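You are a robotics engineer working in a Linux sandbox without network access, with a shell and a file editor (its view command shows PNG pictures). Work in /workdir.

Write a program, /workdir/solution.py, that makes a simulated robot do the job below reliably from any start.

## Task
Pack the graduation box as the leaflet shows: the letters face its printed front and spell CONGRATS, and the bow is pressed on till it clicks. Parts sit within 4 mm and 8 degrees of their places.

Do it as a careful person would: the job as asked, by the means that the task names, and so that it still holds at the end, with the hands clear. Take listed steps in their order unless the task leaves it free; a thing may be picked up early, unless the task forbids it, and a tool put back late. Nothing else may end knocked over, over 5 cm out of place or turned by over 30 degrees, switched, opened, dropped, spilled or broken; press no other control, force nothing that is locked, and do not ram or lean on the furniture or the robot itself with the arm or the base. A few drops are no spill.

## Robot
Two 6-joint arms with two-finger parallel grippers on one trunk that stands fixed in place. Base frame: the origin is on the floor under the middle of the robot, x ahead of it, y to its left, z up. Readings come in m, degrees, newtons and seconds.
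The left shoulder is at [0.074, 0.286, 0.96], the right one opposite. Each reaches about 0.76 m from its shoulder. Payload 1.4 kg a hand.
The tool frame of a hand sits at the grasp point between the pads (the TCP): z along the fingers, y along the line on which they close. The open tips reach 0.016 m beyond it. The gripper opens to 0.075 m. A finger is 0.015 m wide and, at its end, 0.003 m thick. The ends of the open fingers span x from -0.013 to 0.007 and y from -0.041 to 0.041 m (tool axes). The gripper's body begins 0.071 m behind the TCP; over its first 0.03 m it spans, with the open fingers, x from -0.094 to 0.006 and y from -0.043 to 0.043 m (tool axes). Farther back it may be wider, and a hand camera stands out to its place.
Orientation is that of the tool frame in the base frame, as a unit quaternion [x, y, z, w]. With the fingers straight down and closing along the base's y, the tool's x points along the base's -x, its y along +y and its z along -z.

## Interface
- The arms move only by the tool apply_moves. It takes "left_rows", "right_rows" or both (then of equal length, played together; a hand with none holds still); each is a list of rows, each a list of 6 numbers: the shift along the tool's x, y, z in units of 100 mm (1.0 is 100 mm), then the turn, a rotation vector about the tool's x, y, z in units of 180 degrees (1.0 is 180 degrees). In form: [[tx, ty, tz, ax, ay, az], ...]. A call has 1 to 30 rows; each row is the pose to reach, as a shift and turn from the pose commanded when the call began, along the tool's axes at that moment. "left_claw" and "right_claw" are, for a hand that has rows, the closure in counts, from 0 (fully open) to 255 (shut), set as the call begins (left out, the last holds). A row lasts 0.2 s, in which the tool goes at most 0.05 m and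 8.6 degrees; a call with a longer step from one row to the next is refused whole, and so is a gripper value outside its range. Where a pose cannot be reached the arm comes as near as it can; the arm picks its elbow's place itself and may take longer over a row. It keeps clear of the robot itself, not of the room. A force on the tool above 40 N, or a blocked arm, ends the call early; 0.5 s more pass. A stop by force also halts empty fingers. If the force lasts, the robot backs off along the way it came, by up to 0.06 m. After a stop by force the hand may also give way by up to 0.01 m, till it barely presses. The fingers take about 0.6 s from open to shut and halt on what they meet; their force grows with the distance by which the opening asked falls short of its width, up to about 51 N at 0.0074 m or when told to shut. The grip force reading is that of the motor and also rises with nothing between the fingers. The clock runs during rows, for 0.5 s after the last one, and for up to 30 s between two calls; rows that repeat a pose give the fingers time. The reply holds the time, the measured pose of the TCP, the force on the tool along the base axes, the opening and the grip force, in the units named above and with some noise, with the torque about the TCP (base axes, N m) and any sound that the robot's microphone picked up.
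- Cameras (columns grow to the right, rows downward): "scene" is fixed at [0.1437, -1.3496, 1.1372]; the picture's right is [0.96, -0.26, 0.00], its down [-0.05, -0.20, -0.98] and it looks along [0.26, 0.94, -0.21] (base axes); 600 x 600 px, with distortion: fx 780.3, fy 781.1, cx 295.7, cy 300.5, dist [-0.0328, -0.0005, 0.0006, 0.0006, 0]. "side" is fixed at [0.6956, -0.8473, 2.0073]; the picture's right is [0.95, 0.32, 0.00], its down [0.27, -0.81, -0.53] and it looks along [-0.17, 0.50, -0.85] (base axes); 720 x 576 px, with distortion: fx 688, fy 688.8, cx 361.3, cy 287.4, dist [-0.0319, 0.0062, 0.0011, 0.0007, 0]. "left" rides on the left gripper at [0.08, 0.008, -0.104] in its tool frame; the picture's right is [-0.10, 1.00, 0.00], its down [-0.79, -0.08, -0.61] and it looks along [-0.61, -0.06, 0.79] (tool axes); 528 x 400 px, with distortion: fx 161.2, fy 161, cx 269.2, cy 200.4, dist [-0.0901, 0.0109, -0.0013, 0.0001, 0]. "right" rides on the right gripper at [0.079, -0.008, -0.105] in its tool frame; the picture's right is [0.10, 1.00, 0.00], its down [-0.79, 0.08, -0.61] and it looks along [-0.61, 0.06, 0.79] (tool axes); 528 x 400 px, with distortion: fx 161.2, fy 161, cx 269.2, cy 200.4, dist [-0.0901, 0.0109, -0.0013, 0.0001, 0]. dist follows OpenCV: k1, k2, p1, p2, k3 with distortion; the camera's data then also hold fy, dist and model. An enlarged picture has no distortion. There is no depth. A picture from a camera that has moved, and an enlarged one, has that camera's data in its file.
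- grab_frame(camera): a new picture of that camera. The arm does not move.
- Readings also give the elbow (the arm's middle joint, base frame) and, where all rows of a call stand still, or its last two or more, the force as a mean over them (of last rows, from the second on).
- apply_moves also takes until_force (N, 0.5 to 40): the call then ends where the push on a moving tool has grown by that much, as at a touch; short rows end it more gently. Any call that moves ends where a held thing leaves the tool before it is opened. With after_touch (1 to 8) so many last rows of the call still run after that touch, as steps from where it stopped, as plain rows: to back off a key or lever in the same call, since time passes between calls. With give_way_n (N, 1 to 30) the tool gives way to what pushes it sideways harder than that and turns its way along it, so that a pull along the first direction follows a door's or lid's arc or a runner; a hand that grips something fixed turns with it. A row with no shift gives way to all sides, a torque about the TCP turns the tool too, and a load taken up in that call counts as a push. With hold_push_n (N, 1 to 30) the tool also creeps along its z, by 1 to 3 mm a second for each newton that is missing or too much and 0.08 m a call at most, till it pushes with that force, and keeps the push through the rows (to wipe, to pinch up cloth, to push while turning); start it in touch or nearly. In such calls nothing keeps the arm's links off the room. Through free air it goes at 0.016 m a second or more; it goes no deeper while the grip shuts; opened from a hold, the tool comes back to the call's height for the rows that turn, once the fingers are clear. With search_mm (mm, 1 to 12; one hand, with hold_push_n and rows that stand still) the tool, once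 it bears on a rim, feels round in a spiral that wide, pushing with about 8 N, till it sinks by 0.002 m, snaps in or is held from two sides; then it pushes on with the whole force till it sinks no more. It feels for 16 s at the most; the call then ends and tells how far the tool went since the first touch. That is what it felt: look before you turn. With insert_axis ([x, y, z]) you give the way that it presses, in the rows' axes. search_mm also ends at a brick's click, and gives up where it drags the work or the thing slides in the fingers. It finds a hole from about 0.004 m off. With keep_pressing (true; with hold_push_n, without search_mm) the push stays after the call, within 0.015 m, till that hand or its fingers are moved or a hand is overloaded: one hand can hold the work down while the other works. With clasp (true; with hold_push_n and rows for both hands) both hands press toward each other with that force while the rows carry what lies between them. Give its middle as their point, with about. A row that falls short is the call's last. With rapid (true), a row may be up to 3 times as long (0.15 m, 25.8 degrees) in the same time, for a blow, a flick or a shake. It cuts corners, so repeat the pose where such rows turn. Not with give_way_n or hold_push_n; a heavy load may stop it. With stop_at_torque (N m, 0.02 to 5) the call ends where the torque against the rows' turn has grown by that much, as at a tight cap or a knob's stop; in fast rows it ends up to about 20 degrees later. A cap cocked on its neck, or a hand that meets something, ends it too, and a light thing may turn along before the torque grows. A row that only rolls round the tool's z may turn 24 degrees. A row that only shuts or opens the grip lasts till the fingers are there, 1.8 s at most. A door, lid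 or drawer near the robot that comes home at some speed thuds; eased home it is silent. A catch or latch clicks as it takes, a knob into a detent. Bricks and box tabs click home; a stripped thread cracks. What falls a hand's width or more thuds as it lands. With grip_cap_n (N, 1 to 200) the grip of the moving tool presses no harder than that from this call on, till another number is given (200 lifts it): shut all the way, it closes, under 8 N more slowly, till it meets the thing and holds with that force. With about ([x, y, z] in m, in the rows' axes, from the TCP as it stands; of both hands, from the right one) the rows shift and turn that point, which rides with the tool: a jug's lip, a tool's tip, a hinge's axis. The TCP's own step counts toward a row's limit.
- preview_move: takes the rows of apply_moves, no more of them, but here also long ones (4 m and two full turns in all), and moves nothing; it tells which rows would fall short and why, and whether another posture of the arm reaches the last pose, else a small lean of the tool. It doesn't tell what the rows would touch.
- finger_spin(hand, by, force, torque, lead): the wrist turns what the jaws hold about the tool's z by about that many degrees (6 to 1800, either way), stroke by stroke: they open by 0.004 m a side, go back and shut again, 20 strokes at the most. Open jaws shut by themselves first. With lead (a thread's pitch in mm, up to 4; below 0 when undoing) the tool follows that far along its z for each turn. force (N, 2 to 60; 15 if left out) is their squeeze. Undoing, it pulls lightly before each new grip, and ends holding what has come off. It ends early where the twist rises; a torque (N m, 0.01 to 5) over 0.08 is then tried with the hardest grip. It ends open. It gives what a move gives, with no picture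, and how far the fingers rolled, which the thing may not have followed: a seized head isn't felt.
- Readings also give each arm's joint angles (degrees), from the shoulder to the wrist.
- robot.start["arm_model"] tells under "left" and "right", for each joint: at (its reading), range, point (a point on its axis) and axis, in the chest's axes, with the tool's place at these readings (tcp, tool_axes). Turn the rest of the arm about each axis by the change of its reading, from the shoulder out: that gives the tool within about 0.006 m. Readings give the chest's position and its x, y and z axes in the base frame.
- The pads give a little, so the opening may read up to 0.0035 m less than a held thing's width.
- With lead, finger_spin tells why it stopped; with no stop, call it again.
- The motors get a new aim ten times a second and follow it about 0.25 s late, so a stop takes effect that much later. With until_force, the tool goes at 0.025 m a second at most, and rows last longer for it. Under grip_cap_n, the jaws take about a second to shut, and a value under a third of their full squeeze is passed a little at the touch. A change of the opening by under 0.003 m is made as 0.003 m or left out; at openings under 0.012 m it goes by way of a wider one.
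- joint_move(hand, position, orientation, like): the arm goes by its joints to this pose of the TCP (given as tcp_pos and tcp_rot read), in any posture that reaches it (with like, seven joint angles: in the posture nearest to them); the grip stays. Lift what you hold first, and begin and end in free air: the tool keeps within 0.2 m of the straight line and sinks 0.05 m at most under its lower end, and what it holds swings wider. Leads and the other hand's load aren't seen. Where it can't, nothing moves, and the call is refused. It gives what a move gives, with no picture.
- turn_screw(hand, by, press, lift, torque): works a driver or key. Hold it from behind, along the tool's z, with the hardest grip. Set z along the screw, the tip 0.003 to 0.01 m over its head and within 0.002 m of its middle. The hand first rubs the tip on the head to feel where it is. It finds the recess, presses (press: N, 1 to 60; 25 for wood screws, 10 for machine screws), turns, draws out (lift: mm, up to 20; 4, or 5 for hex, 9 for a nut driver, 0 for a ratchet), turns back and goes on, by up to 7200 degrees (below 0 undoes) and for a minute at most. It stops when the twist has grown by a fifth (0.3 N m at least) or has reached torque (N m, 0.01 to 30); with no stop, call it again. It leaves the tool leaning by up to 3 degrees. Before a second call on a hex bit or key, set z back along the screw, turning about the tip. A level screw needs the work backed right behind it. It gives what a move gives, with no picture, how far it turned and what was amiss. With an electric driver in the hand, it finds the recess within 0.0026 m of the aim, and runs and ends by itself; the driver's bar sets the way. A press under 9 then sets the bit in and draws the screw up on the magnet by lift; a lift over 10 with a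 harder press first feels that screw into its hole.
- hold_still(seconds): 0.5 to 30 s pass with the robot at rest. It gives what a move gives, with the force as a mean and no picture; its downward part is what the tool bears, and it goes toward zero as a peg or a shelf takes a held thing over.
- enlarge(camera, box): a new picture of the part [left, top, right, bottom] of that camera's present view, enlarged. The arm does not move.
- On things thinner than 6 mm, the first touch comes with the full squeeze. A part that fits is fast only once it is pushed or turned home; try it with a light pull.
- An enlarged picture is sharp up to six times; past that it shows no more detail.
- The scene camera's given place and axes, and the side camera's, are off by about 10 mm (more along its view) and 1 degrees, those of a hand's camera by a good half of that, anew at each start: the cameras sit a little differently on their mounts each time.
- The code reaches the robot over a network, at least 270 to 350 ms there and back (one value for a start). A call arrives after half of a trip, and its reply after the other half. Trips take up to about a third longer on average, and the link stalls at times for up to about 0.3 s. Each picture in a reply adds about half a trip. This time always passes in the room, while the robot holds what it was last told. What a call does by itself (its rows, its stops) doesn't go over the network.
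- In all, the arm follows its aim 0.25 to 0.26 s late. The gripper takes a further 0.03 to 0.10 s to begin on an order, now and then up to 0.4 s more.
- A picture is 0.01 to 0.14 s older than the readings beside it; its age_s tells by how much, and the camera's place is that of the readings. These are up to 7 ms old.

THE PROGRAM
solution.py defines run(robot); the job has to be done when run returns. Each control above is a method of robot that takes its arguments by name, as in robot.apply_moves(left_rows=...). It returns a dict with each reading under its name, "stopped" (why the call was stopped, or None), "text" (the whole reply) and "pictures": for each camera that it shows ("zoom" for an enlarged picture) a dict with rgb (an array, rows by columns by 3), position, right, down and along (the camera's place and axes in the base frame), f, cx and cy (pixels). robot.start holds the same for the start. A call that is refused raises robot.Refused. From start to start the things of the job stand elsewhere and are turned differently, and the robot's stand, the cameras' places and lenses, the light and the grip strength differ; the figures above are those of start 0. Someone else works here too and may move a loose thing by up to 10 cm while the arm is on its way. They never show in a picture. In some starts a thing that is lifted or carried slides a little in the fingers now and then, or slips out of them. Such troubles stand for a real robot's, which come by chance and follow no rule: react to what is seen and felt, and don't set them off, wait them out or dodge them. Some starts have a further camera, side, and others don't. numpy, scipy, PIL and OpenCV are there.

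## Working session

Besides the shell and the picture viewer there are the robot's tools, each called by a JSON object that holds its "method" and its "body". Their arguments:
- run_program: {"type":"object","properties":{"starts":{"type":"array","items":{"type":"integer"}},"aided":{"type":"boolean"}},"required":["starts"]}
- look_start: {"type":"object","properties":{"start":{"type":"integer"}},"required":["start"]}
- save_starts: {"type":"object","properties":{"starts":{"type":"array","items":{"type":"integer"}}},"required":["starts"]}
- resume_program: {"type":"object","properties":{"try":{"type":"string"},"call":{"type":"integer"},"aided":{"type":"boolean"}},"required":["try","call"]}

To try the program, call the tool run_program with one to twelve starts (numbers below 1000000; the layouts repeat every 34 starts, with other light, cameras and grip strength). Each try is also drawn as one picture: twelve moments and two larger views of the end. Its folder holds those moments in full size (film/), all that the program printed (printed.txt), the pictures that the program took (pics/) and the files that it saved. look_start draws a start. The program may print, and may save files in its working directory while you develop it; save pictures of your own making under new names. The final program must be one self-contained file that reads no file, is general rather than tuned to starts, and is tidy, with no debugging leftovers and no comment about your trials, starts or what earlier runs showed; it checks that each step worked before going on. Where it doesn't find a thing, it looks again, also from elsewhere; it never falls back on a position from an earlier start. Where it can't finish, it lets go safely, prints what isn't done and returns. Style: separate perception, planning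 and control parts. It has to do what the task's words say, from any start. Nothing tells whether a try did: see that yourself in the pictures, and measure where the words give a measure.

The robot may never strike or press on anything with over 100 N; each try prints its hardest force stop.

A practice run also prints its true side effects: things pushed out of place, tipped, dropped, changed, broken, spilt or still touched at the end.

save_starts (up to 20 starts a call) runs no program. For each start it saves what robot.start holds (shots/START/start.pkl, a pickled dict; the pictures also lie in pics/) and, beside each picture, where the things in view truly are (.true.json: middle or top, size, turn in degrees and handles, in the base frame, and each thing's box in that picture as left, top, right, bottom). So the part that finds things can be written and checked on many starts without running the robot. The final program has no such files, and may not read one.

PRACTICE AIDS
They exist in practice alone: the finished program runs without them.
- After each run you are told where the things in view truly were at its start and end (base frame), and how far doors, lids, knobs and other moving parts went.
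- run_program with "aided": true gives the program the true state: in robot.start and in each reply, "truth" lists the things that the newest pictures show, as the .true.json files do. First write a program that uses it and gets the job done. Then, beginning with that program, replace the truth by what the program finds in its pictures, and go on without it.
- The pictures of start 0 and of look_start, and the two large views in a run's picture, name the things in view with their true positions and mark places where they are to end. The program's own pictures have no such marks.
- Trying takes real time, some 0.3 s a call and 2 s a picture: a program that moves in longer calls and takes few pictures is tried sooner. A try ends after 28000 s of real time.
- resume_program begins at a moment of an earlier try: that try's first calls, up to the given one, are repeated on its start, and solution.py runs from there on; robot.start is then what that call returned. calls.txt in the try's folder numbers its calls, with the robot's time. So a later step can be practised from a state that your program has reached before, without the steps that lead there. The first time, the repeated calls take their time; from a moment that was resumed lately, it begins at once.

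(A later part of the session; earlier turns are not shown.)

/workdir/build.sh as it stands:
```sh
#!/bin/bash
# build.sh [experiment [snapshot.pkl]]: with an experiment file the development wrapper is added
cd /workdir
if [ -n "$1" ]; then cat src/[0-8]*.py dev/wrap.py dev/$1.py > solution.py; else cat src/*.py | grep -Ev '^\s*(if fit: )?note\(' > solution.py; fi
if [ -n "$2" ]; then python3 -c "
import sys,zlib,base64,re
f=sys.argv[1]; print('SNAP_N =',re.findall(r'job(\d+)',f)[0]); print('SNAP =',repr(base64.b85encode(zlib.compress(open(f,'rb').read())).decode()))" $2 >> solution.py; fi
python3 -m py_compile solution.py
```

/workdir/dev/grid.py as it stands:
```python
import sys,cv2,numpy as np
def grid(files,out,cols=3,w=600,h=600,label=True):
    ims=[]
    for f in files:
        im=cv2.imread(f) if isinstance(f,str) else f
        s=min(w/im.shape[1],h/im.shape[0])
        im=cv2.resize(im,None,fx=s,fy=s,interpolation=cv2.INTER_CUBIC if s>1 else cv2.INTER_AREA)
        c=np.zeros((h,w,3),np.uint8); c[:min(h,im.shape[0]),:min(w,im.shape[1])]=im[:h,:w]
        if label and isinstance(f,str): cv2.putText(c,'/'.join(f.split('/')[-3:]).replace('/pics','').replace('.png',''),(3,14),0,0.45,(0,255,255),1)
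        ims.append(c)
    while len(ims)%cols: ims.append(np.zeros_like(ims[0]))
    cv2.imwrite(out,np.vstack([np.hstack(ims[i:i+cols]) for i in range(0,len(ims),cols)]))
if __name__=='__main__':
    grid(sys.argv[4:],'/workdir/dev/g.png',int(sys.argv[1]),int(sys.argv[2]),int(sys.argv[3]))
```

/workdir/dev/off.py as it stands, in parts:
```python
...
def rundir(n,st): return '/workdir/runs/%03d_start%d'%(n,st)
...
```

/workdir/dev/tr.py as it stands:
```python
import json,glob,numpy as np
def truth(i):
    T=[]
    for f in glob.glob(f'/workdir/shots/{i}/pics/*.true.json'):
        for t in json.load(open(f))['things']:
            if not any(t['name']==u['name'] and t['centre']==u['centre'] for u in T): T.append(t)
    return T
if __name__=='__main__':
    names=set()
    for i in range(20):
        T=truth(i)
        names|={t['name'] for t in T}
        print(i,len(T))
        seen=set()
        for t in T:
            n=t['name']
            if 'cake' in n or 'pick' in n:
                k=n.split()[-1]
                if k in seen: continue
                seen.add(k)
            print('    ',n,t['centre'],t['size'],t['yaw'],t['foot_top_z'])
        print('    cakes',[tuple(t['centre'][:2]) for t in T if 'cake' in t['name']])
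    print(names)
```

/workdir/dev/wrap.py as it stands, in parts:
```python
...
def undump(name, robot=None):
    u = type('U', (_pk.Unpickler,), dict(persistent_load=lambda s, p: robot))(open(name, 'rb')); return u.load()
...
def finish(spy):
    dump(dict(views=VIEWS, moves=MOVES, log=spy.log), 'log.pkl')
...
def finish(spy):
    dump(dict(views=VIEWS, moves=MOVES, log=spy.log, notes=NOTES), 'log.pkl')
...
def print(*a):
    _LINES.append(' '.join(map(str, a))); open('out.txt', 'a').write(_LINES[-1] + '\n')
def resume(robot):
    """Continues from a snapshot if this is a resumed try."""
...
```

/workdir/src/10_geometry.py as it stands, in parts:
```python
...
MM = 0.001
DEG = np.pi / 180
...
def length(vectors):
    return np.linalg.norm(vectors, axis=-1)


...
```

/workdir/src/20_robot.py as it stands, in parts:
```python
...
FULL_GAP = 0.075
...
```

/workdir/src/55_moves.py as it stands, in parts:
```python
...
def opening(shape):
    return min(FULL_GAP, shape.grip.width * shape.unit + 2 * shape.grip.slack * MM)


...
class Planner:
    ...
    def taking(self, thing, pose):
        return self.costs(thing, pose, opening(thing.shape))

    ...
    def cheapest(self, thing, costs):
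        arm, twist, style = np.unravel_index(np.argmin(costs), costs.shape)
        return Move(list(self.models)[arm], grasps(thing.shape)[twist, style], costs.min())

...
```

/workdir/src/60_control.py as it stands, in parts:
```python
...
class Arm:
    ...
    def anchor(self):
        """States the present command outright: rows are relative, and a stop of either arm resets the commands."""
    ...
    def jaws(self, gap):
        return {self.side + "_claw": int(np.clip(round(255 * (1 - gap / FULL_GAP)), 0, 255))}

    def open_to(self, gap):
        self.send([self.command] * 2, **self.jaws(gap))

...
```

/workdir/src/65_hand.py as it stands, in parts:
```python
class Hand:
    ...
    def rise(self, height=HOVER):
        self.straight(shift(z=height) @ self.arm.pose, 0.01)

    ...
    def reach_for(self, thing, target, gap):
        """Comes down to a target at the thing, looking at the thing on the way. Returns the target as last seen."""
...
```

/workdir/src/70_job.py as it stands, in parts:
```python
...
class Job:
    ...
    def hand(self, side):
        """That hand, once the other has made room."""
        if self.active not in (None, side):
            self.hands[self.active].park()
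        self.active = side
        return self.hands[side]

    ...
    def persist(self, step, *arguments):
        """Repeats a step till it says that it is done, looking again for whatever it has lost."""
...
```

```bash
cd /workdir && cat dev/t72.py dev/t75.py | head -60; head -c 2500 runs/047_start3/out.txt; cat dev/x9.py; cat dev/keep.sh
```

```text
from off import *
n=int(sys.argv[1])
for st in map(int,sys.argv[2:]):
    R=Run(n,st); B=[t for e in R.log for t in e[3].get('truth',[]) if 'box' in t['name']][0]; w=44.8*max(B['size'])/.278
    side=None; print('start',st,'w %.1f'%w)
    for c,name,kw,r in R.log:
        if name=='enlarge': continue
        cl=[k for k in kw if 'claw' in k]
        if side and cl: side=None; print()
        if kw.get('grip_cap_n',99)<=4 and kw[cl[0]]<255:
            side=cl[0][:-5]; print(c,'cmd %.1f:'%(w-75*(1-kw[cl[0]]/255)),end=' ')
        if side: print('%.1f/%.1f%s'%(w-r[side+'_finger_gap']/MM,r[side+'_gripper_force'],'!' if r.get('stopped') else ''),end=' ')
# each pick seating: believed miss at last hover (along sight, across), relative errors, outcome
from off import *
def err(x): 
    t=x['truth']; return carry(x['fit'].pose,[0,0,(t['foot_top_z'][1]-t['foot_top_z'][0])/2])-t['centre'] if t else np.zeros(3)*np.nan
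np.set_printoptions(precision=1); A=[]
for n,st in [(48,s) for s in (2,3,10,11,14)]+[(44,6),(44,7),(43,4)]:
    R=Run(n,st); N=R.notes
    for i,x in enumerate(N[:-3]):
        if x['kind']=='seated' and 'pick' in x['name'] and 'calls' in N[i-3]:
            h,c,m=N[i-3:i]; v=R.views[h['calls'][0]]; ray=origin(h['fit'].pose)-origin(v.pose); T=turn(Z,-np.arctan2(ray[1],ray[0]))[:3,:3]
            m2=[y for y in N[i:i+5] if y['kind']=='miss']
            row=np.r_[(T@m['miss'][0])[:2]/MM,(T@(err(h)-err(c)))[:2]/MM,(T@h['fit'].pose[:3,2])[0]/DEG,h['truth']['tilt'] if h['truth'] else np.nan,x['d']/MM,T@m2[0]['miss'][0]/MM if m2 else np.zeros(3)]
            A.append(row)
            if length(x['d'])>4.5*MM: print(n,st,x['call'],x['name'][-1],'miss',row[:2],'relerr',row[2:4],'lean',row[4:6],'seat',row[6:9],'after',row[9:])
A=np.array(A); G=A[length(A[:,6:9])<4.5]; print(len(A),len(G)); print(np.nanpercentile(np.c_[G,G[:,:2]+G[:,2:4]],[0,10,50,90,100],0))
[87] locate  lemon cake sup 0.90 n 227 d  -1.0   0.9   1.3 |   0.1  -0.2   0.7
[89] locate  lemon cake sup 0.88 n 262 d   0.4   0.7  -0.5 |  -0.0  -0.1   0.0
[91] down    lemon cake err   0.6   0.0   1.4 |  -0.1  -0.1  -0.3 gap 60.0 grip 0.0 F   0.6   0.3   1.7 J3 103
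[93] locate  lemon cake sup 0.84 n 247 d  -0.3   0.1  -0.8 |   0.1   0.2   0.1
  [94] STOPPED ['stopped in row 2 (left hand): the held thing left the tool; the comman']
  [100] STOPPED ['stopped in row 2 (left hand): the held thing left the tool; the comman']
  [106] STOPPED ['stopped in row 2 (left hand): the held thing left the tool; the comman']
  [109] STOPPED ['stopped in row 2 (left hand): the held thing left the tool; the comman']
  [139] STOPPED ['stopped in row 2 (left hand): the held thing left the tool; the comman']
  [157] STOPPED ['stopped in row 2 (left hand): the held thing left the tool; the comman']
  [181] STOPPED ['stopped in row 2 (left hand): the held thing left the tool; the comman']
  [184] STOPPED ['stopped in row 2 (left hand): the held thing left the tool; the comman']
  [187] STOPPED ['stopped in row 2 (left hand): the held thing left the tool; the comman']
  [205] STOPPED ['stopped in row 2 (left hand): the held thing left the tool; the comman']
# cap 1 sq 3 rows 2
# s1 5223333333233343332243333342333333322623
# F1 600011011001111000011100017101001101020a
# s2 3333333333233343332343333323333333322323
# 2F 1011121012012121210120111201221100001010
# st 1010110000000001000001000000011100000100
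[219] locate  lemon cake sup 0.89 n 255 d  -0.9   0.6   1.9 |   0.0  -0.2  -0.0
[221] locate  lemon cake sup 0.89 n 263 d  -0.1   0.3  -0.2 |   0.0  -0.2  -0.1
[223] down    lemon cake err   0.2   0.3   0.6 |  -0.0  -0.2  -0.0 gap 60.5 grip 0.1 F   0.5  -0.5   0.2 J3 98
[225] locate  lemon cake sup 0.84 n 244 d   0.2   0.1  -0.5 |  -0.0   0.2  -0.0
  [226] STOPPED ['stopped in row 6 (left hand): the held thing left the tool; the comman']
  [229] STOPPED ['stopped in row 6 (left hand): the held thing left the tool; the comman']
  [232] STOPPED ['stopped in row 8 (left hand): the held thing left the tool; the comman']
  [235] STOPPED ['stopped in row 5 (left hand): the held thing left the tool; the comman']
  [238] STOPPED ['stopped in row 4 (left hand): the held thing left the tool; the comman']
  [241] STOPPED ['stopped in row 5 (left hand): the held thing left the tool; the comman']
  [244] STOPPED ['stopped in row 4 (left hand): the held thing left the tool; the comman']
  [24PLANS = [(200, (6, 2.2, -1.6, -5.4)), (200, (5, 0, -5.4)), (6, (6, 2.2, -1.6, -5.4)), (200, (7, 2.5, -2, -6.5))] * 2
def run(robot):
    import traceback
    try:
        spy, job = resume(robot); sc = job.scene
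        cakes = sorted(sc.cakes, key=lambda c: length(c.middle - job.arms['left'].model.base))
        for cake, (cap, steps) in zip(cakes, PLANS):
            def step():
                mv = job.planner.cheapest(cake, job.planner.taking(cake, cake.pose)); h = job.hand(mv.side); arm = h.arm; s = arm.side
                h.reach_for(cake, cake.pose @ mv.grasp, opening(cake.shape)); w = 44.8 * cake.shape.unit; out = []; q = arm.joints
                for i in range(30):
                    a = [spy.apply_moves(**{s + '_rows': [[0] * 6] * 2}, grip_cap_n=cap, **arm.jaws(w + d * MM)) for d in steps]
                    out.append([(w - a[-1][s + '_finger_gap']) / MM, 2 * a[-1][s + '_gripper_force'], max(r[s + '_gripper_force'] for r in a), sum(bool(r['stopped']) for r in a)])
                    arm.open_to(w + 0.018)
                    if np.abs(arm.joints - q).max() > 0.7 * DEG: arm.anchor()
                print('# cap', cap, steps)
                for nm, col in zip(['s1', '2F', 'Fm', 'st'], np.array(out).T): print('#', nm, ''.join('0123456789abcdefghijklmnopqrstuvwxyz'[int(np.clip(round(x), 0, 35))] for x in col))
                arm.open_to(opening(cake.shape)); h.rise()
                return True
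            job.persist(step)
    except Trouble as e: _b.print('TROUBLE', e)
    except Exception as e: print(traceback.format_exc()); _b.print('CRASH', repr(e)[:100])
    finally: finish(_b._SPY)
#!/bin/bash
cd /workdir; mkdir -p keep
for d in runs/*; do n=$(basename $d); if [ ! -d keep/$n ] && ls $d/pics/*.png >/dev/null 2>&1; then mkdir keep/$n; cp -l $d/pics/*zoom.png keep/$n/ 2>/dev/null; cp -rl $d/film $d/film.png keep/$n/ 2>/dev/null; fi; done
```

```bash
cd /workdir && grep '^#' runs/047_start3/out.txt | grep -v -e '# st' -e '# F1'; cd dev && python3 t72.py 48 2 8 | cut -c1-150
```

```text
# cap 1 sq 3 rows 2
# s1 5223333333233343332243333342333333322623
# s2 3333333333233343332343333323333333322323
# 2F 1011121012012121210120111201221100001010
# cap 2 sq 3.5 rows 8
# s1 4436666644536664646366664646366366636666
# s2 4433333344533334343333334343333333333333
# 2F 3311010111311102111311112121110101101101
# cap 2 sq 99 rows 8
# s1 677677777776a585757575757575957575757575
# s2 677677777776a585757575757575957575757575
# 2F 588888888985a342323333415233724262535253
# cap 1 sq 99 rows 2
# s1 1223322533323533333537559576577779766795
# s2 3223322533323533333597559576577779766795
# 2F 3231231622311621233355317243146457432473
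# cap 1 sq 3 rows 2
# s1 3333233333333223333333323333333333333223
# s2 3333233333333223333333323333333333333223
# 2F 2113223233212112223212223222322112321222
# cap 2 sq 3.5 rows 8
# s1 4656333334546633445b833353b433533333b335
# s2 4353333334543333445333345334435333333345
# 2F 2121101112322210113111213001123100001012
# cap 2 sq 99 rows 8
# s1 7786667776866976686866677666666666766666
# s2 7786667776866876686866677666666666766666
# 2F b9a66899a5b67b756b7b55577566557567766645
# cap 1 sq 99 rows 2
# s1 1221335523533253323333353223333223333235
# s2 5221335523533253323333353223333223333235
# 2F 5220335423532241222212352111222221131124
start 2 w 42.5
95 cmd 3.7: 4.3/0.5 4.3/0.5 4.3/0.5 4.3/0.7 4.3/0.0 4.3/1.1 4.3/0.4 4.3/0.9 4.3/0.3 4.3/0.6 
186 cmd 3.7: 3.1/0.8 3.1/0.7 3.1/0.7 3.1/0.7 3.1/0.4 3.1/0.6 3.1/0.8 3.1/1.1 3.1/0.9 3.1/0.7 
214 cmd 3.7: 5.1/1.7! 5.1/1.5 5.1/1.9 5.1/1.4 5.1/1.4 5.1/1.5 5.1/1.8 5.1/1.0 5.1/1.7 5.1/1.5 
242 cmd 3.7: 0.8/0.1 3.1/0.1! 5.8/0.0 2.7/0.0 5.8/0.1 5.8/0.1 5.8/0.0 5.8/0.2 
263 cmd 3.7: 3.9/0.3 3.9/0.8 3.9/1.0 3.9/0.4 3.9/0.4 3.9/0.8 3.9/0.1 3.9/0.4 3.9/1.4 3.9/0.7 
291 cmd 3.7: 4.3/7.3! 3.1/0.5 3.1/1.0 3.1/0.8 3.1/1.1 3.1/0.6 3.1/1.6 3.1/1.1 3.1/0.9 3.1/0.7 
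319 cmd 3.7: 0.0/1.0 0.0/0.8 0.0/0.6 0.0/0.6 0.0/1.4 0.0/1.2 0.0/0.4 0.0/0.9 3.9/0.9! 3.9/1.1 3.9/1.0 3.9/1.4 3.9/0.9 3.9/2.0 3.9/0.9 3.9/1.1 3.9/1.0 
359 cmd 3.7: 5.4/1.6! 5.4/2.8 5.4/1.5 5.4/1.2 5.4/1.9 5.4/2.1 5.4/1.6 5.4/2.1 5.4/1.0 5.4/1.2 
387 cmd 3.7: 5.1/2.3! 5.1/0.7 5.1/1.1 5.1/1.6 5.1/1.4 5.1/0.9 5.1/1.5 5.1/1.0 5.1/2.2 5.1/1.2 
415 cmd 3.7: 3.9/1.4! 3.9/0.6 3.9/1.2 3.9/0.9 3.9/1.1 3.9/0.3 3.9/0.7 3.9/0.2 3.9/0.4 3.9/0.7 
start 8 w 42.5
94 cmd 3.7: 3.2/0.0! 3.5/0.4 3.5/0.2 3.5/0.2 3.5/0.6 3.5/0.3 3.5/0.8 3.5/0.5 3.5/0.4 3.5/0.3 
120 cmd 3.7: 3.4/1.1 3.4/1.2 3.4/1.4 3.4/1.0 3.4/1.1 3.4/1.5 3.4/1.3 3.4/1.0 3.4/0.9 3.4/0.8 
227 cmd 3.7: 1.3/0.2 1.3/1.1 1.3/0.8 1.3/1.0 1.3/0.4 1.3/1.2 1.3/0.9 1.3/0.5 1.3/0.4 1.3/0.6 
258 cmd 3.7: 3.7/10.6! 5.5/2.2 5.5/2.9 5.5/0.9 5.5/1.7 5.5/2.1 5.5/2.0 5.5/2.1 5.5/1.6 5.5/1.8 
288 cmd 3.7: 1.1/1.0 1.1/1.0 1.1/0.9 1.1/1.2 1.1/0.8 1.1/0.9 1.1/1.4 1.1/0.8 3.4/1.2 3.4/1.4 
317 cmd 3.7: 3.2/0.6 3.2/1.2 3.2/0.7 3.2/0.6 3.2/1.2 3.2/1.3 3.2/1.0 3.2/1.3 3.2/1.4 3.4/0.7 3.2/1.1 
346 cmd 3.7: 11.1/11.4! 3.5/0.3 3.5/1.2 3.5/1.7 3.5/1.6 3.5/1.2 3.5/1.4 3.5/0.9 3.5/1.1 3.5/1.5 3.5/0.8 3.5/0.5 3.5/0.4 
379 cmd 3.7: 1.5/0.9 1.5/1.1 5.6/0.1! 2.6/0.0 4.9/3.6 5.8/0.0 
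398 cmd 3.7: 1.6/1.0 1.6/1.0 1.6/1.0 1.6/1.1 1.6/1.5 1.6/1.0 1.6/1.7 1.6/1.2 1.6/1.0 1.6/1.4 
426 cmd 3.7: 0.3/1.2 0.3/1.0 0.3/1.4 0.3/1.4 0.3/1.3 0.3/0.8 0.3/0.9 0.3/0.5 0.3/1.1 0.3/1.4 0.3/0.6 5.6/2.6! 5.3/1.8 5.3/2.2 5.3/2.1 5.3/2.4 5.3/2.2 
```

```bash
cd /workdir && ls runs/048_start2; for s in 1 2 3 5 8 10 11 14; do echo -n "$s: "; grep -o "[a-z ]*broken" runs/048_start$s/*.txt | sort | uniq -c | tr '\n' ' '; echo; done; grep '^# F1' runs/047_start3/out.txt; cd dev;  python3 t72.py 48 1 3 5 10 11 14 | awk '{print $1,$2,$3,$4,$5}' | tr '\n' ';' | sed 's/cmd //g'
```

```text
calls.txt
film
film.png
job146.pkl
job172.pkl
job203.pkl
job231.pkl
job280.pkl
job308.pkl
job376.pkl
job404.pkl
job432.pkl
job461.pkl
job488.pkl
job543.pkl
job597.pkl
job674.pkl
job706.pkl
job748.pkl
job775.pkl
job812.pkl
job85.pkl
log.pkl
out.txt
pics
printed.txt
solution.py
1: 
2: 
3: 
5: 
8: 
10: 
11: 
14: 
# F1 600011011001111000011100017101001101020a
# F1 1002233211203321303033231213032123303333
# F1 3443434554436131222121212221402122212222
# F1 1111111211112211111202114232134244221331
# F1 1111111121111111121111110121111101121110
# F1 1323010121212200101951101190001000019001
# F1 6554435453533432363633343333333233333322
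# F1 1211112211311241111111121111110111110112
start 1 w 43.8 ;167 3.5: 2.6/1.8 2.6/0.8;200 3.5: 4.6/2.5! 4.6/2.8;228 3.5: 3.5/0.8 3.5/0.9!;259 3.5: 1.0/0.8 3.5/0.0!;289 3.5: 3.2/1.7 3.2/1.3;317 3.5: 1.0/1.8 1.0/0.7;start 3 w 42.4 ;148 3.6: 5.0/1.8! 5.0/1.6;179 3.6: 4.5/2.3! 4.5/2.6;207 3.6: 4.6/1.8! 4.6/2.1;247 3.6: 3.6/1.5! 3.6/0.9;276 3.6: 3.4/1.2 3.4/1.1!;309 3.6: 3.2/0.8 3.2/0.8;337 3.6: 4.8/1.6! 4.8/1.4;382 3.6: 4.4/2.2! 4.5/2.0;start 5 w 44.2 ;94 3.6: 0.1/0.3 0.1/0.5;214 3.6: 2.8/1.2 2.8/1.5;242 3.6: 0.5/0.8 0.5/1.2;270 3.6: 1.3/0.6 1.3/1.0;start 10 w 44.8 ;98 3.6: 0.8/0.5 4.5/2.2!;219 3.6: 0.3/1.3 0.3/1.5;247 3.6: 3.1/1.0 3.1/1.2;275 3.6: 4.8/1.4! 4.8/1.4;303 3.6: 4.8/1.6! 4.8/1.3;331 3.6: 2.5/0.5 2.5/0.6;353 3.6: 2.8/0.6 3.9/0.0!;381 3.6: 2.8/1.1! 2.8/1.3;419 3.6: 2.8/0.9 11.5/9.5!;452 3.6: 2.8/0.2 3.9/0.3!;start 11 w 42.1 ;94 3.5: 3.0/1.3 3.0/1.7;132 3.5: 1.0/1.4 2.2/9.7;279 3.5: 3.1/1.0! 3.1/1.3;307 3.5: 2.8/1.5 2.8/0.8;335 3.5: 1.7/1.2 1.7/0.9;363 3.5: 11.1/13.2! 3.1/0.9;391 3.5: 3.0/1.4 3.0/0.6;420 3.5: 2.7/1.3 2.7/1.7;472 3.5: 1.3/1.4 1.3/0.8;502 3.5: 3.0/0.9 3.0/0.9;start 14 w 43.2 ;148 3.8: 3.2/0.5 3.2/0.6;202 3.8: 3.7/0.9 3.7/1.1;230 3.8: 5.0/1.7! 5.0/2.2;261 3.8: 1.1/0.5 1.1/0.4;293 3.8: 2.6/0.8 2.6/1.0;337 3.8: 4.5/2.1! 4.5/1.9;370 3.8: 4.5/1.5! 4.5/1.9;398 3.8: 4.7/1.5! 4.7/1.6;433 3.8: 3.7/1.0 3.4/0.3;
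```

```bash
cd /workdir && cat > dev/x9.py <<'E'
def run(robot):
    import traceback
    try:
        spy, job = resume(robot); sc = job.scene
        cakes = sorted(sc.cakes, key=lambda c: length(c.middle - job.arms['left'].model.base))
        for cake in cakes[:7]:
            def step():
                mv = job.planner.cheapest(cake, job.planner.taking(cake, cake.pose)); h = job.hand(mv.side); arm = h.arm; s = arm.side
                h.reach_for(cake, cake.pose @ mv.grasp, opening(cake.shape)); w = 44.8 * cake.shape.unit; out = []; q = arm.joints
                for i in range(30):
                    a = spy.apply_moves(**{s + '_rows': [[0] * 6] * 2}, grip_cap_n=2, **arm.jaws(0))
                    b = spy.apply_moves(**{s + '_rows': [[0] * 6] * 2})
                    out.append([(w - a[s + '_finger_gap']) / MM, (w - b[s + '_finger_gap']) / MM, b[s + '_gripper_force'], sum(bool(r['stopped']) for r in (a, b))])
                    arm.open_to(w + 0.018)
                    if np.abs(arm.joints - q).max() > 0.7 * DEG: arm.anchor()
                for nm, col in zip(['s1', 's2', 'F ', 'st'], np.array(out).T): print('#', nm, ''.join('0123456789abcdefghijklmnopqrstuvwxyz'[int(np.clip(round(x), 0, 35))] for x in col))
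                arm.open_to(opening(cake.shape)); h.rise()
                return True
            job.persist(step)
    except Trouble as e: _b.print('TROUBLE', e)
    except Exception as e: print(traceback.format_exc()); _b.print('CRASH', repr(e)[:100])
    finally: finish(_b._SPY)
E
./build.sh x9
```

```text
(no output)
```

{"method": "run_program", "body": {"starts": [2,8], "aided": true}}

```text
start 2: the program ran to its end; ended at 1479 s after 816 calls; force stops 0; side effects: grad cake broken; picture: runs/050_start2/film.png
truly, at the start (base frame, m): graduation gift box middle [0.634, -0.003, 0.75], turned 73.0 degrees; card insert middle [0.733, -0.425, 0.754], turned 22.0 degrees; chocolate bite cake middle [0.527, 0.239, 0.757], turned 108.0 degrees; lemon bite cake middle [0.444, 0.358, 0.757], turned 125.0 degrees; red velvet bite cake middle [0.41, 0.181, 0.757], turned -19.0 degrees; lemon bite cake middle [0.44, 0.253, 0.757], turned 87.0 degrees; lemon bite cake middle [0.596, 0.327, 0.757], turned 127.0 degrees; red velvet bite cake middle [0.602, 0.469, 0.757], turned 39.0 degrees; lemon bite cake middle [0.479, 0.073, 0.757], turned -180.0 degrees; chocolate bite cake middle [0.468, 0.435, 0.757], turned 133.0 degrees; red letter pick middle [0.429, -0.283, 0.768], turned -96.0 degrees; orange letter pick middle [0.474, -0.338, 0.768], turned -96.0 degrees; yellow letter pick middle [0.44, -0.186, 0.768], turned -96.0 degrees; green letter pick middle [0.485, -0.241, 0.768], turned -96.0 degrees; teal letter pick middle [0.423, -0.332, 0.768], turned -96.0 degrees; blue letter pick middle [0.49, -0.192, 0.768], turned -96.0 degrees
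truly, at the end (base frame, m): graduation gift box middle [0.634, -0.003, 0.75], turned 73.0 degrees; card insert middle [0.733, -0.425, 0.754], turned 22.0 degrees; chocolate bite cake middle [0.527, 0.237, 0.757], turned 108.0 degrees; lemon bite cake middle [0.443, 0.36, 0.757], turned 125.0 degrees; red velvet bite cake middle [0.409, 0.177, 0.757], turned -35.0 degrees; lemon bite cake middle [0.44, 0.251, 0.757], turned 96.0 degrees; lemon bite cake middle [0.599, 0.326, 0.757], turned 120.0 degrees; red velvet bite cake middle [0.602, 0.469, 0.757], turned 39.0 degrees; lemon bite cake middle [0.478, 0.071, 0.757], turned -180.0 degrees; chocolate bite cake middle [0.468, 0.436, 0.757], turned 133.0 degrees; red letter pick middle [0.429, -0.283, 0.768], turned -96.0 degrees; orange letter pick middle [0.474, -0.338, 0.768], turned -96.0 degrees; yellow letter pick middle [0.44, -0.186, 0.768], turned -96.0 degrees; green letter pick middle [0.485, -0.241, 0.768], turned -96.0 degrees; teal letter pick middle [0.423, -0.332, 0.768], turned -96.0 degrees; blue letter pick middle [0.49, -0.192, 0.768], turned -96.0 degrees

start 8: the program ran to its end; ended at 1521 s after 820 calls; force stops 0; side effects: grad cake broken; grad cake broken; picture: runs/050_start8/film.png
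truly, at the start (base frame, m): graduation gift box middle [0.585, -0.077, 0.754], turned -97.0 degrees; card insert middle [0.67, -0.402, 0.758], turned 97.0 degrees; chocolate bite cake middle [0.44, 0.011, 0.761], turned -55.0 degrees; lemon bite cake middle [0.348, 0.346, 0.761], turned -133.0 degrees; red velvet bite cake middle [0.468, 0.341, 0.761], turned 91.0 degrees; lemon bite cake middle [0.353, 0.033, 0.761], turned -147.0 degrees; lemon bite cake middle [0.412, 0.263, 0.761], turned -1.0 degrees; red velvet bite cake middle [0.511, 0.453, 0.761], turned -20.0 degrees; lemon bite cake middle [0.402, 0.114, 0.761], turned -101.0 degrees; chocolate bite cake middle [0.36, 0.192, 0.761], turned 31.0 degrees; red letter pick middle [0.39, -0.377, 0.772], turned -102.0 degrees; orange letter pick middle [0.429, -0.435, 0.772], turned -102.0 degrees; yellow letter pick middle [0.411, -0.281, 0.772], turned -102.0 degrees; green letter pick middle [0.45, -0.339, 0.772], turned -102.0 degrees; teal letter pick middle [0.379, -0.425, 0.772], turned -102.0 degrees; blue letter pick middle [0.46, -0.292, 0.772], turned -102.0 degrees
truly, at the end (base frame, m): graduation gift box middle [0.585, -0.077, 0.754], turned -97.0 degrees; card insert middle [0.67, -0.402, 0.758], turned 97.0 degrees; chocolate bite cake middle [0.44, 0.011, 0.761], turned -55.0 degrees; lemon bite cake middle [0.35, 0.341, 0.761], turned -147.0 degrees; red velvet bite cake middle [0.469, 0.338, 0.761], turned 82.0 degrees; lemon bite cake middle [0.354, 0.034, 0.761], turned -147.0 degrees; lemon bite cake middle [0.411, 0.262, 0.761], turned 5.0 degrees; red velvet bite cake middle [0.511, 0.451, 0.761], turned -13.0 degrees; lemon bite cake middle [0.402, 0.114, 0.761], turned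 -101.0 degrees; chocolate bite cake middle [0.359, 0.19, 0.761], turned 38.0 degrees; red letter pick middle [0.39, -0.377, 0.772], turned -102.0 degrees; orange letter pick middle [0.429, -0.435, 0.772], turned -102.0 degrees; yellow letter pick middle [0.411, -0.281, 0.772], turned -102.0 degrees; green letter pick middle [0.45, -0.339, 0.772], turned -102.0 degrees; teal letter pick middle [0.379, -0.425, 0.772], turned -102.0 degrees; blue letter pick middle [0.46, -0.292, 0.772], turned -102.0 degrees
```

```bash
cd /workdir && for s in 2 8; do grep '^#' runs/050_start$s/out.txt | cut -c6- | paste - - - -; echo; done
```

```text
666555666576668669777775797797	6665556665767686697777757a7897	332222332242333125222221252242	000000000000000000000000000000
655555668676576666685666666666	655565668776576766787676666676	333231335333143333254332333333	000000000000000000000000000000
864655776476868656868668756548	867655786586868656868668756588	423322342242434222334223422244	000000000000000000000000000000
88648c9a999a999c99aa9a8ac9c9a8	886ccc9a9a9a9a9c9aaa9acac9c9af	432354232222222422322352424125	000000000000000000000000000000
775868488668445488687848488678	775868888668885787688878488678	242324443234542343244434243334	000000000000000000000000000000
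585578358866865668657786885588	685578858866865668657786888588	232134524422422234213242344244	000000000000000000000000000000
445485686586866866666766766767	545586686586866866666766766767	222253343243432523223332333323	000000000000000000000000000000

7756665867854749baa7b996aaaad9	775666586785474bbaa7b9acaaaadb	442233253442252664515326333362	000000000000000000000000000000
55535568896aaaa7676a978778796a	555865688b6aaaa7676aa787887aaa	233532345616555212155222233655	000000000000000000000000000000
66665758565655665678666897a9aa	66665788875658665678667b9ca9ba	334324556423243323354347472233	000000000000000000000000000000
785588588846758547665787386548	785588588876758647665787886548	342245254433324313332443453314	000000000000000000000000000000
787588487588783857478758787875	787588887588887857888758887875	444245454244444523544324454442	000000000000000000000000000000
533787677878844648646657465667	667787667878844648646657775677	445564243646522326323324442334	000000000000000000000000000000
444735536866888664688685465678	444775586866888864688685875678	222542253533555531355242632344	000000000000000000000000000000
```

```bash
cd /workdir && cat > dev/x9.py <<'E'
CAP, SQ = 2, 3.2
def run(robot):
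    import traceback
    try:
        spy, job = resume(robot); sc = job.scene; out = []
        cakes = sorted(sc.cakes, key=lambda c: length(c.middle - job.arms['left'].model.base))
        for cake in cakes[:8]:
            def step():
                mv = job.planner.cheapest(cake, job.planner.taking(cake, cake.pose)); h = job.hand(mv.side); arm = h.arm; s = arm.side
                h.reach_for(cake, cake.pose @ mv.grasp, opening(cake.shape)); w = 44.8 * cake.shape.unit; q = arm.joints
                for i in range(60):
                    a = spy.apply_moves(**{s + '_rows': [[0] * 6] * 8}, grip_cap_n=CAP, **arm.jaws(w - SQ * MM))
                    out.append([(w - a[s + '_finger_gap']) / MM, a[s + '_gripper_force'], bool(a['stopped'])])
                    arm.open_to(w + 0.017 + 0.003 * np.random.rand())
                    if np.abs(arm.joints - q).max() > 0.7 * DEG: arm.anchor()
                arm.open_to(opening(cake.shape)); h.rise()
                return True
            job.persist(step)
        for nm, col in zip(['s', 'F', 'st'], np.array(out).T): _b.print('#', nm, np.bincount(np.clip(np.round(col), 0, 20).astype(int)))
    except Trouble as e: _b.print('TROUBLE', e)
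    except Exception as e: print(traceback.format_exc()); _b.print('CRASH', repr(e)[:100])
    finally: finish(_b._SPY)
E
./build.sh x9
```

```text
(no output)
```

{"method": "run_program", "body": {"starts": [2,8], "aided": true}}

```text
start 2: the program ran to its end; ended at 2712 s after 1140 calls; force stops 0; side effects: grad cake broken; grad cake broken; grad cake broken; picture: runs/051_start2/film.png
truly, at the start (base frame, m): graduation gift box middle [0.634, -0.003, 0.75], turned 73.0 degrees; card insert middle [0.733, -0.425, 0.754], turned 22.0 degrees; chocolate bite cake middle [0.527, 0.239, 0.757], turned 108.0 degrees; lemon bite cake middle [0.444, 0.358, 0.757], turned 125.0 degrees; red velvet bite cake middle [0.41, 0.181, 0.757], turned -19.0 degrees; lemon bite cake middle [0.44, 0.253, 0.757], turned 87.0 degrees; lemon bite cake middle [0.596, 0.327, 0.757], turned 127.0 degrees; red velvet bite cake middle [0.602, 0.469, 0.757], turned 39.0 degrees; lemon bite cake middle [0.479, 0.073, 0.757], turned -180.0 degrees; chocolate bite cake middle [0.468, 0.435, 0.757], turned 133.0 degrees; red letter pick middle [0.429, -0.283, 0.768], turned -96.0 degrees; orange letter pick middle [0.474, -0.338, 0.768], turned -96.0 degrees; yellow letter pick middle [0.44, -0.186, 0.768], turned -96.0 degrees; green letter pick middle [0.485, -0.241, 0.768], turned -96.0 degrees; teal letter pick middle [0.423, -0.332, 0.768], turned -96.0 degrees; blue letter pick middle [0.49, -0.192, 0.768], turned -96.0 degrees
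truly, at the end (base frame, m): graduation gift box middle [0.634, -0.003, 0.75], turned 73.0 degrees; card insert middle [0.733, -0.425, 0.754], turned 22.0 degrees; chocolate bite cake middle [0.527, 0.239, 0.757], turned 108.0 degrees; lemon bite cake middle [0.444, 0.357, 0.757], turned 125.0 degrees; red velvet bite cake middle [0.41, 0.182, 0.757], turned -28.0 degrees; lemon bite cake middle [0.441, 0.253, 0.757], turned 95.0 degrees; lemon bite cake middle [0.597, 0.328, 0.757], turned 121.0 degrees; red velvet bite cake middle [0.602, 0.469, 0.757], turned 39.0 degrees; lemon bite cake middle [0.479, 0.074, 0.757], turned -180.0 degrees; chocolate bite cake middle [0.468, 0.435, 0.757], turned 133.0 degrees; red letter pick middle [0.429, -0.283, 0.768], turned -96.0 degrees; orange letter pick middle [0.474, -0.338, 0.768], turned -96.0 degrees; yellow letter pick middle [0.44, -0.186, 0.768], turned -96.0 degrees; green letter pick middle [0.485, -0.241, 0.768], turned -96.0 degrees; teal letter pick middle [0.423, -0.332, 0.768], turned -96.0 degrees; blue letter pick middle [0.49, -0.192, 0.768], turned -96.0 degrees
# s [  0   0  29 161 117 156  12   0   2   0   1   2]
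# F [232 197  38   5   0   0   3   2   1   0   1   1]
# st [423  57]

start 8: the program ran to its end; ended at 2777 s after 1149 calls; force stops 0; side effects: grad cake broken; grad cake broken; grad cake broken; grad cake broken; grad cake broken; picture: runs/051_start8/film.png
truly, at the start (base frame, m): graduation gift box middle [0.585, -0.077, 0.754], turned -97.0 degrees; card insert middle [0.67, -0.402, 0.758], turned 97.0 degrees; chocolate bite cake middle [0.44, 0.011, 0.761], turned -55.0 degrees; lemon bite cake middle [0.348, 0.346, 0.761], turned -133.0 degrees; red velvet bite cake middle [0.468, 0.341, 0.761], turned 91.0 degrees; lemon bite cake middle [0.353, 0.033, 0.761], turned -147.0 degrees; lemon bite cake middle [0.412, 0.263, 0.761], turned -1.0 degrees; red velvet bite cake middle [0.511, 0.453, 0.761], turned -20.0 degrees; lemon bite cake middle [0.402, 0.114, 0.761], turned -101.0 degrees; chocolate bite cake middle [0.36, 0.192, 0.761], turned 31.0 degrees; red letter pick middle [0.39, -0.377, 0.772], turned -102.0 degrees; orange letter pick middle [0.429, -0.435, 0.772], turned -102.0 degrees; yellow letter pick middle [0.411, -0.281, 0.772], turned -102.0 degrees; green letter pick middle [0.45, -0.339, 0.772], turned -102.0 degrees; teal letter pick middle [0.379, -0.425, 0.772], turned -102.0 degrees; blue letter pick middle [0.46, -0.292, 0.772], turned -102.0 degrees
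truly, at the end (base frame, m): graduation gift box middle [0.585, -0.077, 0.754], turned -97.0 degrees; card insert middle [0.67, -0.402, 0.758], turned 97.0 degrees; chocolate bite cake middle [0.441, 0.012, 0.761], turned -55.0 degrees; lemon bite cake middle [0.349, 0.345, 0.761], turned -139.0 degrees; red velvet bite cake middle [0.468, 0.34, 0.761], turned 82.0 degrees; lemon bite cake middle [0.353, 0.032, 0.761], turned -147.0 degrees; lemon bite cake middle [0.412, 0.265, 0.761], turned 5.0 degrees; red velvet bite cake middle [0.511, 0.454, 0.761], turned -12.0 degrees; lemon bite cake middle [0.404, 0.116, 0.761], turned -101.0 degrees; chocolate bite cake middle [0.427, 0.188, 0.761], turned 37.0 degrees; red letter pick middle [0.39, -0.377, 0.772], turned -102.0 degrees; orange letter pick middle [0.429, -0.435, 0.772], turned -102.0 degrees; yellow letter pick middle [0.411, -0.281, 0.772], turned -102.0 degrees; green letter pick middle [0.45, -0.339, 0.772], turned -102.0 degrees; teal letter pick middle [0.379, -0.425, 0.772], turned -102.0 degrees; blue letter pick middle [0.46, -0.292, 0.772], turned -102.0 degrees
[221] lost chocolate cake; # s [  2   0  13 149 150 148  14   0   0   1   0   2   1]
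# F [230 196  31  16   2   0   0   0   1   1   0   0   2   0   0   0   0   0   1]
# st [429  51]
```

```bash
cd /workdir/dev && cat > t80.py <<'E'
from off import *
import re
for st in (2,8):
    L=undump(rundir(51,st)+'/log.pkl')['log']; A=[]
    for i,(c,name,kw,r) in enumerate(L):
        if 'grip_cap_n' in kw:
            s=[k for k in kw if 'claw' in k][0][:-5]; p=L[i-1][3]; row=re.findall(r'row (\d+)',str(r['stopped']))
            A.append([c,p[s+'_finger_gap']/MM,75*(1-kw[s+'_claw']/255),r[s+'_finger_gap']/MM,r[s+'_gripper_force'],int(row[0]) if row else 0,r['clock']-p['clock']])
    A=np.array(A); np.set_printoptions(precision=2)
    print(A[(A[:,4]>3.5)|(A[:,2]-A[:,3]>4)])
    for k in np.unique(A[:,5]): B=A[A[:,5]==k]; print('row',k,len(B),'dt',np.percentile(B[:,6],[0,50,100]),'over',np.percentile(B[:,2]-B[:,3],[0,50,100]))
    d=A[:,1]-A[:,2]
    for lo in np.arange(18,25,0.7):
        m=(d>=lo)&(d<lo+0.7)
        if m.sum(): print('%.1f'%lo,m.sum(),np.percentile((A[:,2]-A[:,3])[m],[10,50,90]),(A[m,5]>0).sum(),end=' | ')
    print()
print([e[3]['text'] for e in L if e[3].get('stopped')][0][:400])
E
python3 t80.py
```

```text
Traceback (most recent call last):
  File "/workdir/dev/t80.py", line 8, in <module>
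    A.append([c,p[s+'_finger_gap']/MM,75*(1-kw[s+'_claw']/255),r[s+'_finger_gap']/MM,r[s+'_gripper_force'],int(row[0]) if row else 0,r['clock']-p['clock']])
                ~^^^^^^^^^^^^^^^^^
KeyError: 'left_finger_gap'
```

```bash
cd /workdir/dev && sed -i "s/p=L\[i-1\]\[3\];/p=[e[3] for e in L[i-3:i] if e[1]!='enlarge'][-1];/" t80.py && python3 t80.py
```

```text
[[ 235.     60.5    38.82   30.8    10.2     6.      2.9 ]
 [ 447.     60.1    38.82   33.5     6.      5.      2.6 ]
 [ 493.     61.6    38.82   36.3     6.6     4.      2.7 ]
 [ 659.     59.3    38.82   31.6     8.      4.      2.9 ]
 [ 691.     60.1    38.82   37.8     5.5     0.      3.9 ]
 [ 761.     61.6    38.82   33.9     5.5     4.      2.7 ]
 [ 889.     61.2    38.82   30.8    10.8     4.      2.8 ]
 [1019.     60.1    38.82   36.3     6.9     6.      3.3 ]]
row 0.0 423 dt [3.3 3.6 4.4] over [-0.98  0.62  1.72]
row 3.0 6 dt [2.5 2.6 2.7] over [-0.98  0.22  2.12]
row 4.0 36 dt [2.2 2.5 3.3] over [-0.18  0.22  8.02]
row 5.0 13 dt [2.4 2.7 3.2] over [-0.58  2.52  5.32]
row 6.0 2 dt [2.9 3.1 3.3] over [2.52 5.27 8.02]
19.4 10 [0.54 0.82 1.8 ] 4 | 20.1 67 [0.22 0.62 1.42] 4 | 20.8 122 [-0.58  0.22  1.02] 17 | 21.5 117 [-0.98  1.42  1.72] 20 | 22.2 126 [-0.58  1.42  1.72] 10 | 22.9 38 [0.62 0.62 1.72] 2 | 
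[[ 94.    60.    38.82  31.2   11.8    5.     3.7 ]
 [250.    61.4   38.82  32.9    7.5    4.     2.7 ]
 [382.    61.4   38.82  38.2    4.2    4.     2.6 ]
 [648.    61.2   38.82  30.6    9.1    5.     2.8 ]
 [774.    61.2   38.82  35.9    3.8    5.     2.8 ]
 [792.    61.4   38.82  31.    12.2    3.     2.6 ]
 [898.    61.2   38.82  39.7   18.4    4.     2.7 ]]
row 0.0 429 dt [3.4 3.7 4.6] over [-3.38  0.42  1.92]
row 3.0 2 dt [2.5  2.55 2.6 ] over [-0.18  3.82  7.82]
row 4.0 26 dt [2.4 2.6 3.3] over [-0.88  0.72  5.92]
row 5.0 20 dt [2.6 2.7 3.7] over [-9.98  2.52  8.22]
row 6.0 3 dt [2.8 2.8 3.2] over [0.02 0.22 2.52]
18.7 1 [-3.38 -3.38 -3.38] 0 | 19.4 6 [0.32 0.72 1.57] 3 | 20.1 69 [0.02 0.42 1.42] 6 | 20.8 119 [-0.48  0.02  1.06] 11 | 21.5 110 [-0.68  0.22  1.83] 15 | 22.2 132 [-0.68  1.22  1.82] 12 | 22.9 43 [0.22 0.62 1.62] 4 | 
clock: 197.0
left_tcp_pos: [0.345, 0.3416, 0.7746]
left_tcp_rot: [-0.088, 0.996, -0.014, 0.02]
left_force: [0.2, 0.3, 3.2]
left_mean force: [-0.07, 0.21, 0.36]
left_moment: [0.07, -0.02, -0.04]
left_finger_gap: 0.0312
left_gripper_force: 11.8
left_joint angles: [-9.4, 27.9, 0.0, 120.5, 29.5, 88.2, 0.6]
left_elbow: [0.2011, 0.324, 1.1931]
right_tcp_pos: [0.3098, -0.4783, 0.9936]
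right_tcp_rot: [0.3
```

```bash
cd /workdir && cat > dev/x9.py <<'E'
CAP, SQ = 2, 3.6
def run(robot):
    import traceback
    try:
        spy, job = resume(robot); sc = job.scene; out = []
        cakes = sorted(sc.cakes, key=lambda c: length(c.middle - job.arms['left'].model.base))
        for cake in cakes[:8]:
            def step():
                mv = job.planner.cheapest(cake, job.planner.taking(cake, cake.pose)); h = job.hand(mv.side); arm = h.arm; s = arm.side
                w = 44.8 * cake.shape.unit; n = arm.jaws(w - SQ * MM)[s + '_claw']; wide = FULL_GAP * (1 - (n - 71) / 255)
                h.reach_for(cake, cake.pose @ mv.grasp, wide); q = arm.joints
                for i in range(40):
                    a0 = spy.apply_moves(**{s + '_rows': [[0, 0, 0.003 * (-1) ** i, 0, 0, 0]], s + '_claw': n}, grip_cap_n=CAP)
                    a = spy.hold_still(seconds=2.5)
                    b = spy.apply_moves(**{s + '_rows': [[0] * 6] * 2}) if i % 4 == 0 else a
                    out.append([(w - a0[s + '_finger_gap']) / MM + 18, (w - a[s + '_finger_gap']) / MM, (w - b[s + '_finger_gap']) / MM, a[s + '_gripper_force'], bool(a0['stopped']) + 2 * bool(a['stopped']) + 4 * bool(b['stopped'])])
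                    arm.open_to(wide)
                    if np.abs(arm.joints - q).max() > 0.7 * DEG: arm.anchor()
                h.rise()
                return True
            job.persist(step)
        for nm, col in zip(['s0', 's', 's2', 'F', 'st'], np.array(out).T): _b.print('#', nm, np.bincount(np.clip(np.round(col), 0, 30).astype(int)))
    except Trouble as e: _b.print('TROUBLE', e)
    except Exception as e: print(traceback.format_exc()); _b.print('CRASH', repr(e)[:100])
    finally: finish(_b._SPY)
E
./build.sh x9
```

```text
(no output)
```

{"method": "run_program", "body": {"starts": [2,8], "aided": true}}

```text
start 2: the simulator could not run this start; take another

start 8: the program ran to its end; ended at 2682 s after 1212 calls; force stops 0; side effects: grad cake broken; grad cake broken; grad cake broken; grad cake broken; grad cake broken; grad cake broken; picture: runs/052_start8/film.png
truly, at the start (base frame, m): graduation gift box middle [0.585, -0.077, 0.754], turned -97.0 degrees; card insert middle [0.67, -0.402, 0.758], turned 97.0 degrees; chocolate bite cake middle [0.44, 0.011, 0.761], turned -55.0 degrees; lemon bite cake middle [0.348, 0.346, 0.761], turned -133.0 degrees; red velvet bite cake middle [0.468, 0.341, 0.761], turned 91.0 degrees; lemon bite cake middle [0.353, 0.033, 0.761], turned -147.0 degrees; lemon bite cake middle [0.412, 0.263, 0.761], turned -1.0 degrees; red velvet bite cake middle [0.511, 0.453, 0.761], turned -20.0 degrees; lemon bite cake middle [0.402, 0.114, 0.761], turned -101.0 degrees; chocolate bite cake middle [0.36, 0.192, 0.761], turned 31.0 degrees; red letter pick middle [0.39, -0.377, 0.772], turned -102.0 degrees; orange letter pick middle [0.429, -0.435, 0.772], turned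 -102.0 degrees; yellow letter pick middle [0.411, -0.281, 0.772], turned -102.0 degrees; green letter pick middle [0.45, -0.339, 0.772], turned -102.0 degrees; teal letter pick middle [0.379, -0.425, 0.772], turned -102.0 degrees; blue letter pick middle [0.46, -0.292, 0.772], turned -102.0 degrees
truly, at the end (base frame, m): graduation gift box middle [0.585, -0.077, 0.754], turned -97.0 degrees; card insert middle [0.67, -0.402, 0.758], turned 97.0 degrees; chocolate bite cake middle [0.44, 0.011, 0.761], turned -55.0 degrees; lemon bite cake middle [0.348, 0.347, 0.761], turned -140.0 degrees; red velvet bite cake middle [0.469, 0.342, 0.761], turned 85.0 degrees; lemon bite cake middle [0.352, 0.032, 0.761], turned -147.0 degrees; lemon bite cake middle [0.412, 0.262, 0.761], turned 4.0 degrees; red velvet bite cake middle [0.512, 0.453, 0.761], turned -12.0 degrees; lemon bite cake middle [0.403, 0.115, 0.761], turned -101.0 degrees; chocolate bite cake middle [0.36, 0.193, 0.761], turned 38.0 degrees; red letter pick middle [0.39, -0.377, 0.772], turned -102.0 degrees; orange letter pick middle [0.429, -0.435, 0.772], turned -102.0 degrees; yellow letter pick middle [0.411, -0.281, 0.772], turned -102.0 degrees; green letter pick middle [0.45, -0.339, 0.772], turned -102.0 degrees; teal letter pick middle [0.379, -0.425, 0.772], turned -102.0 degrees; blue letter pick middle [0.46, -0.292, 0.772], turned -102.0 degrees
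[95] the held thing left th; [99] the held thing left th; [115] the held thing left th; [138] the held thing left th; [236] the held thing left th; [243] the held thing left th; [256] the held thing left th; [259] the held thing left th; [272] the held thing left th; [377] the held thing left th; [381] the held thing left th; [541] the held thing left th; [593] the held thing left th; [645] the held thing left th; [800] the held thing left th; [830] the held thing left th; [836] the held thing left th; [849] the held thing left th; [859] the held thing left th; [869] the held thing left th; [878] the held thing left th; [882] the held thing left th; [891] the held thing left th; [948] the held thing left th; [951] the held thing left th; [974] the held thing left th; [1006] the held thing left th; [1055] the held thing left th; [1089] the held thing left th; [1095] the held thing left th; # s0 [  0   0   0   0   0   0   0   0   0   0   0   0   0   0   0   0   0   0   0   0   0 124 148  45   1   0   0   2]
# s [  0   0   0 110 163  47]
# s2 [  0   0   0 110 163  47]
# F [159 135  20   6]
# st [275  30   0   0  15]
```

```bash
cd /workdir && cat > solution.py <<'E'
import numpy as np
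def run(robot):
    k = 0
    def claw(g): return int(round(255 * (1 - g / 75)))
    for cap, a, b in [(2, 60, 39), (1, 60, 39), (5, 60, 39), (2, 60, 0), (2, 46, 39), (2, 43, 39), (200, 43, 39)]:
        line = []
        for n in range(1, 12 if a > 50 else 5):
            vals = []
            for rep in range(3):
                robot.apply_moves(left_rows=[[0] * 6] * 2, left_claw=claw(a))
                k += 1
                r = robot.apply_moves(left_rows=[[0, 0, (-1) ** k * 0.02 * (i + 1), 0, 0, 0] for i in range(n)], left_claw=claw(b), grip_cap_n=cap)
                vals.append('%.1f' % (r['left_finger_gap'] * 1000) + ('(%d)' % r['left_gripper_force'] if r['left_gripper_force'] > 2 else ''))
            line.append(','.join(vals))
        print(cap, a, b, ':', ' | '.join(line))
E
```

```text
(no output)
```

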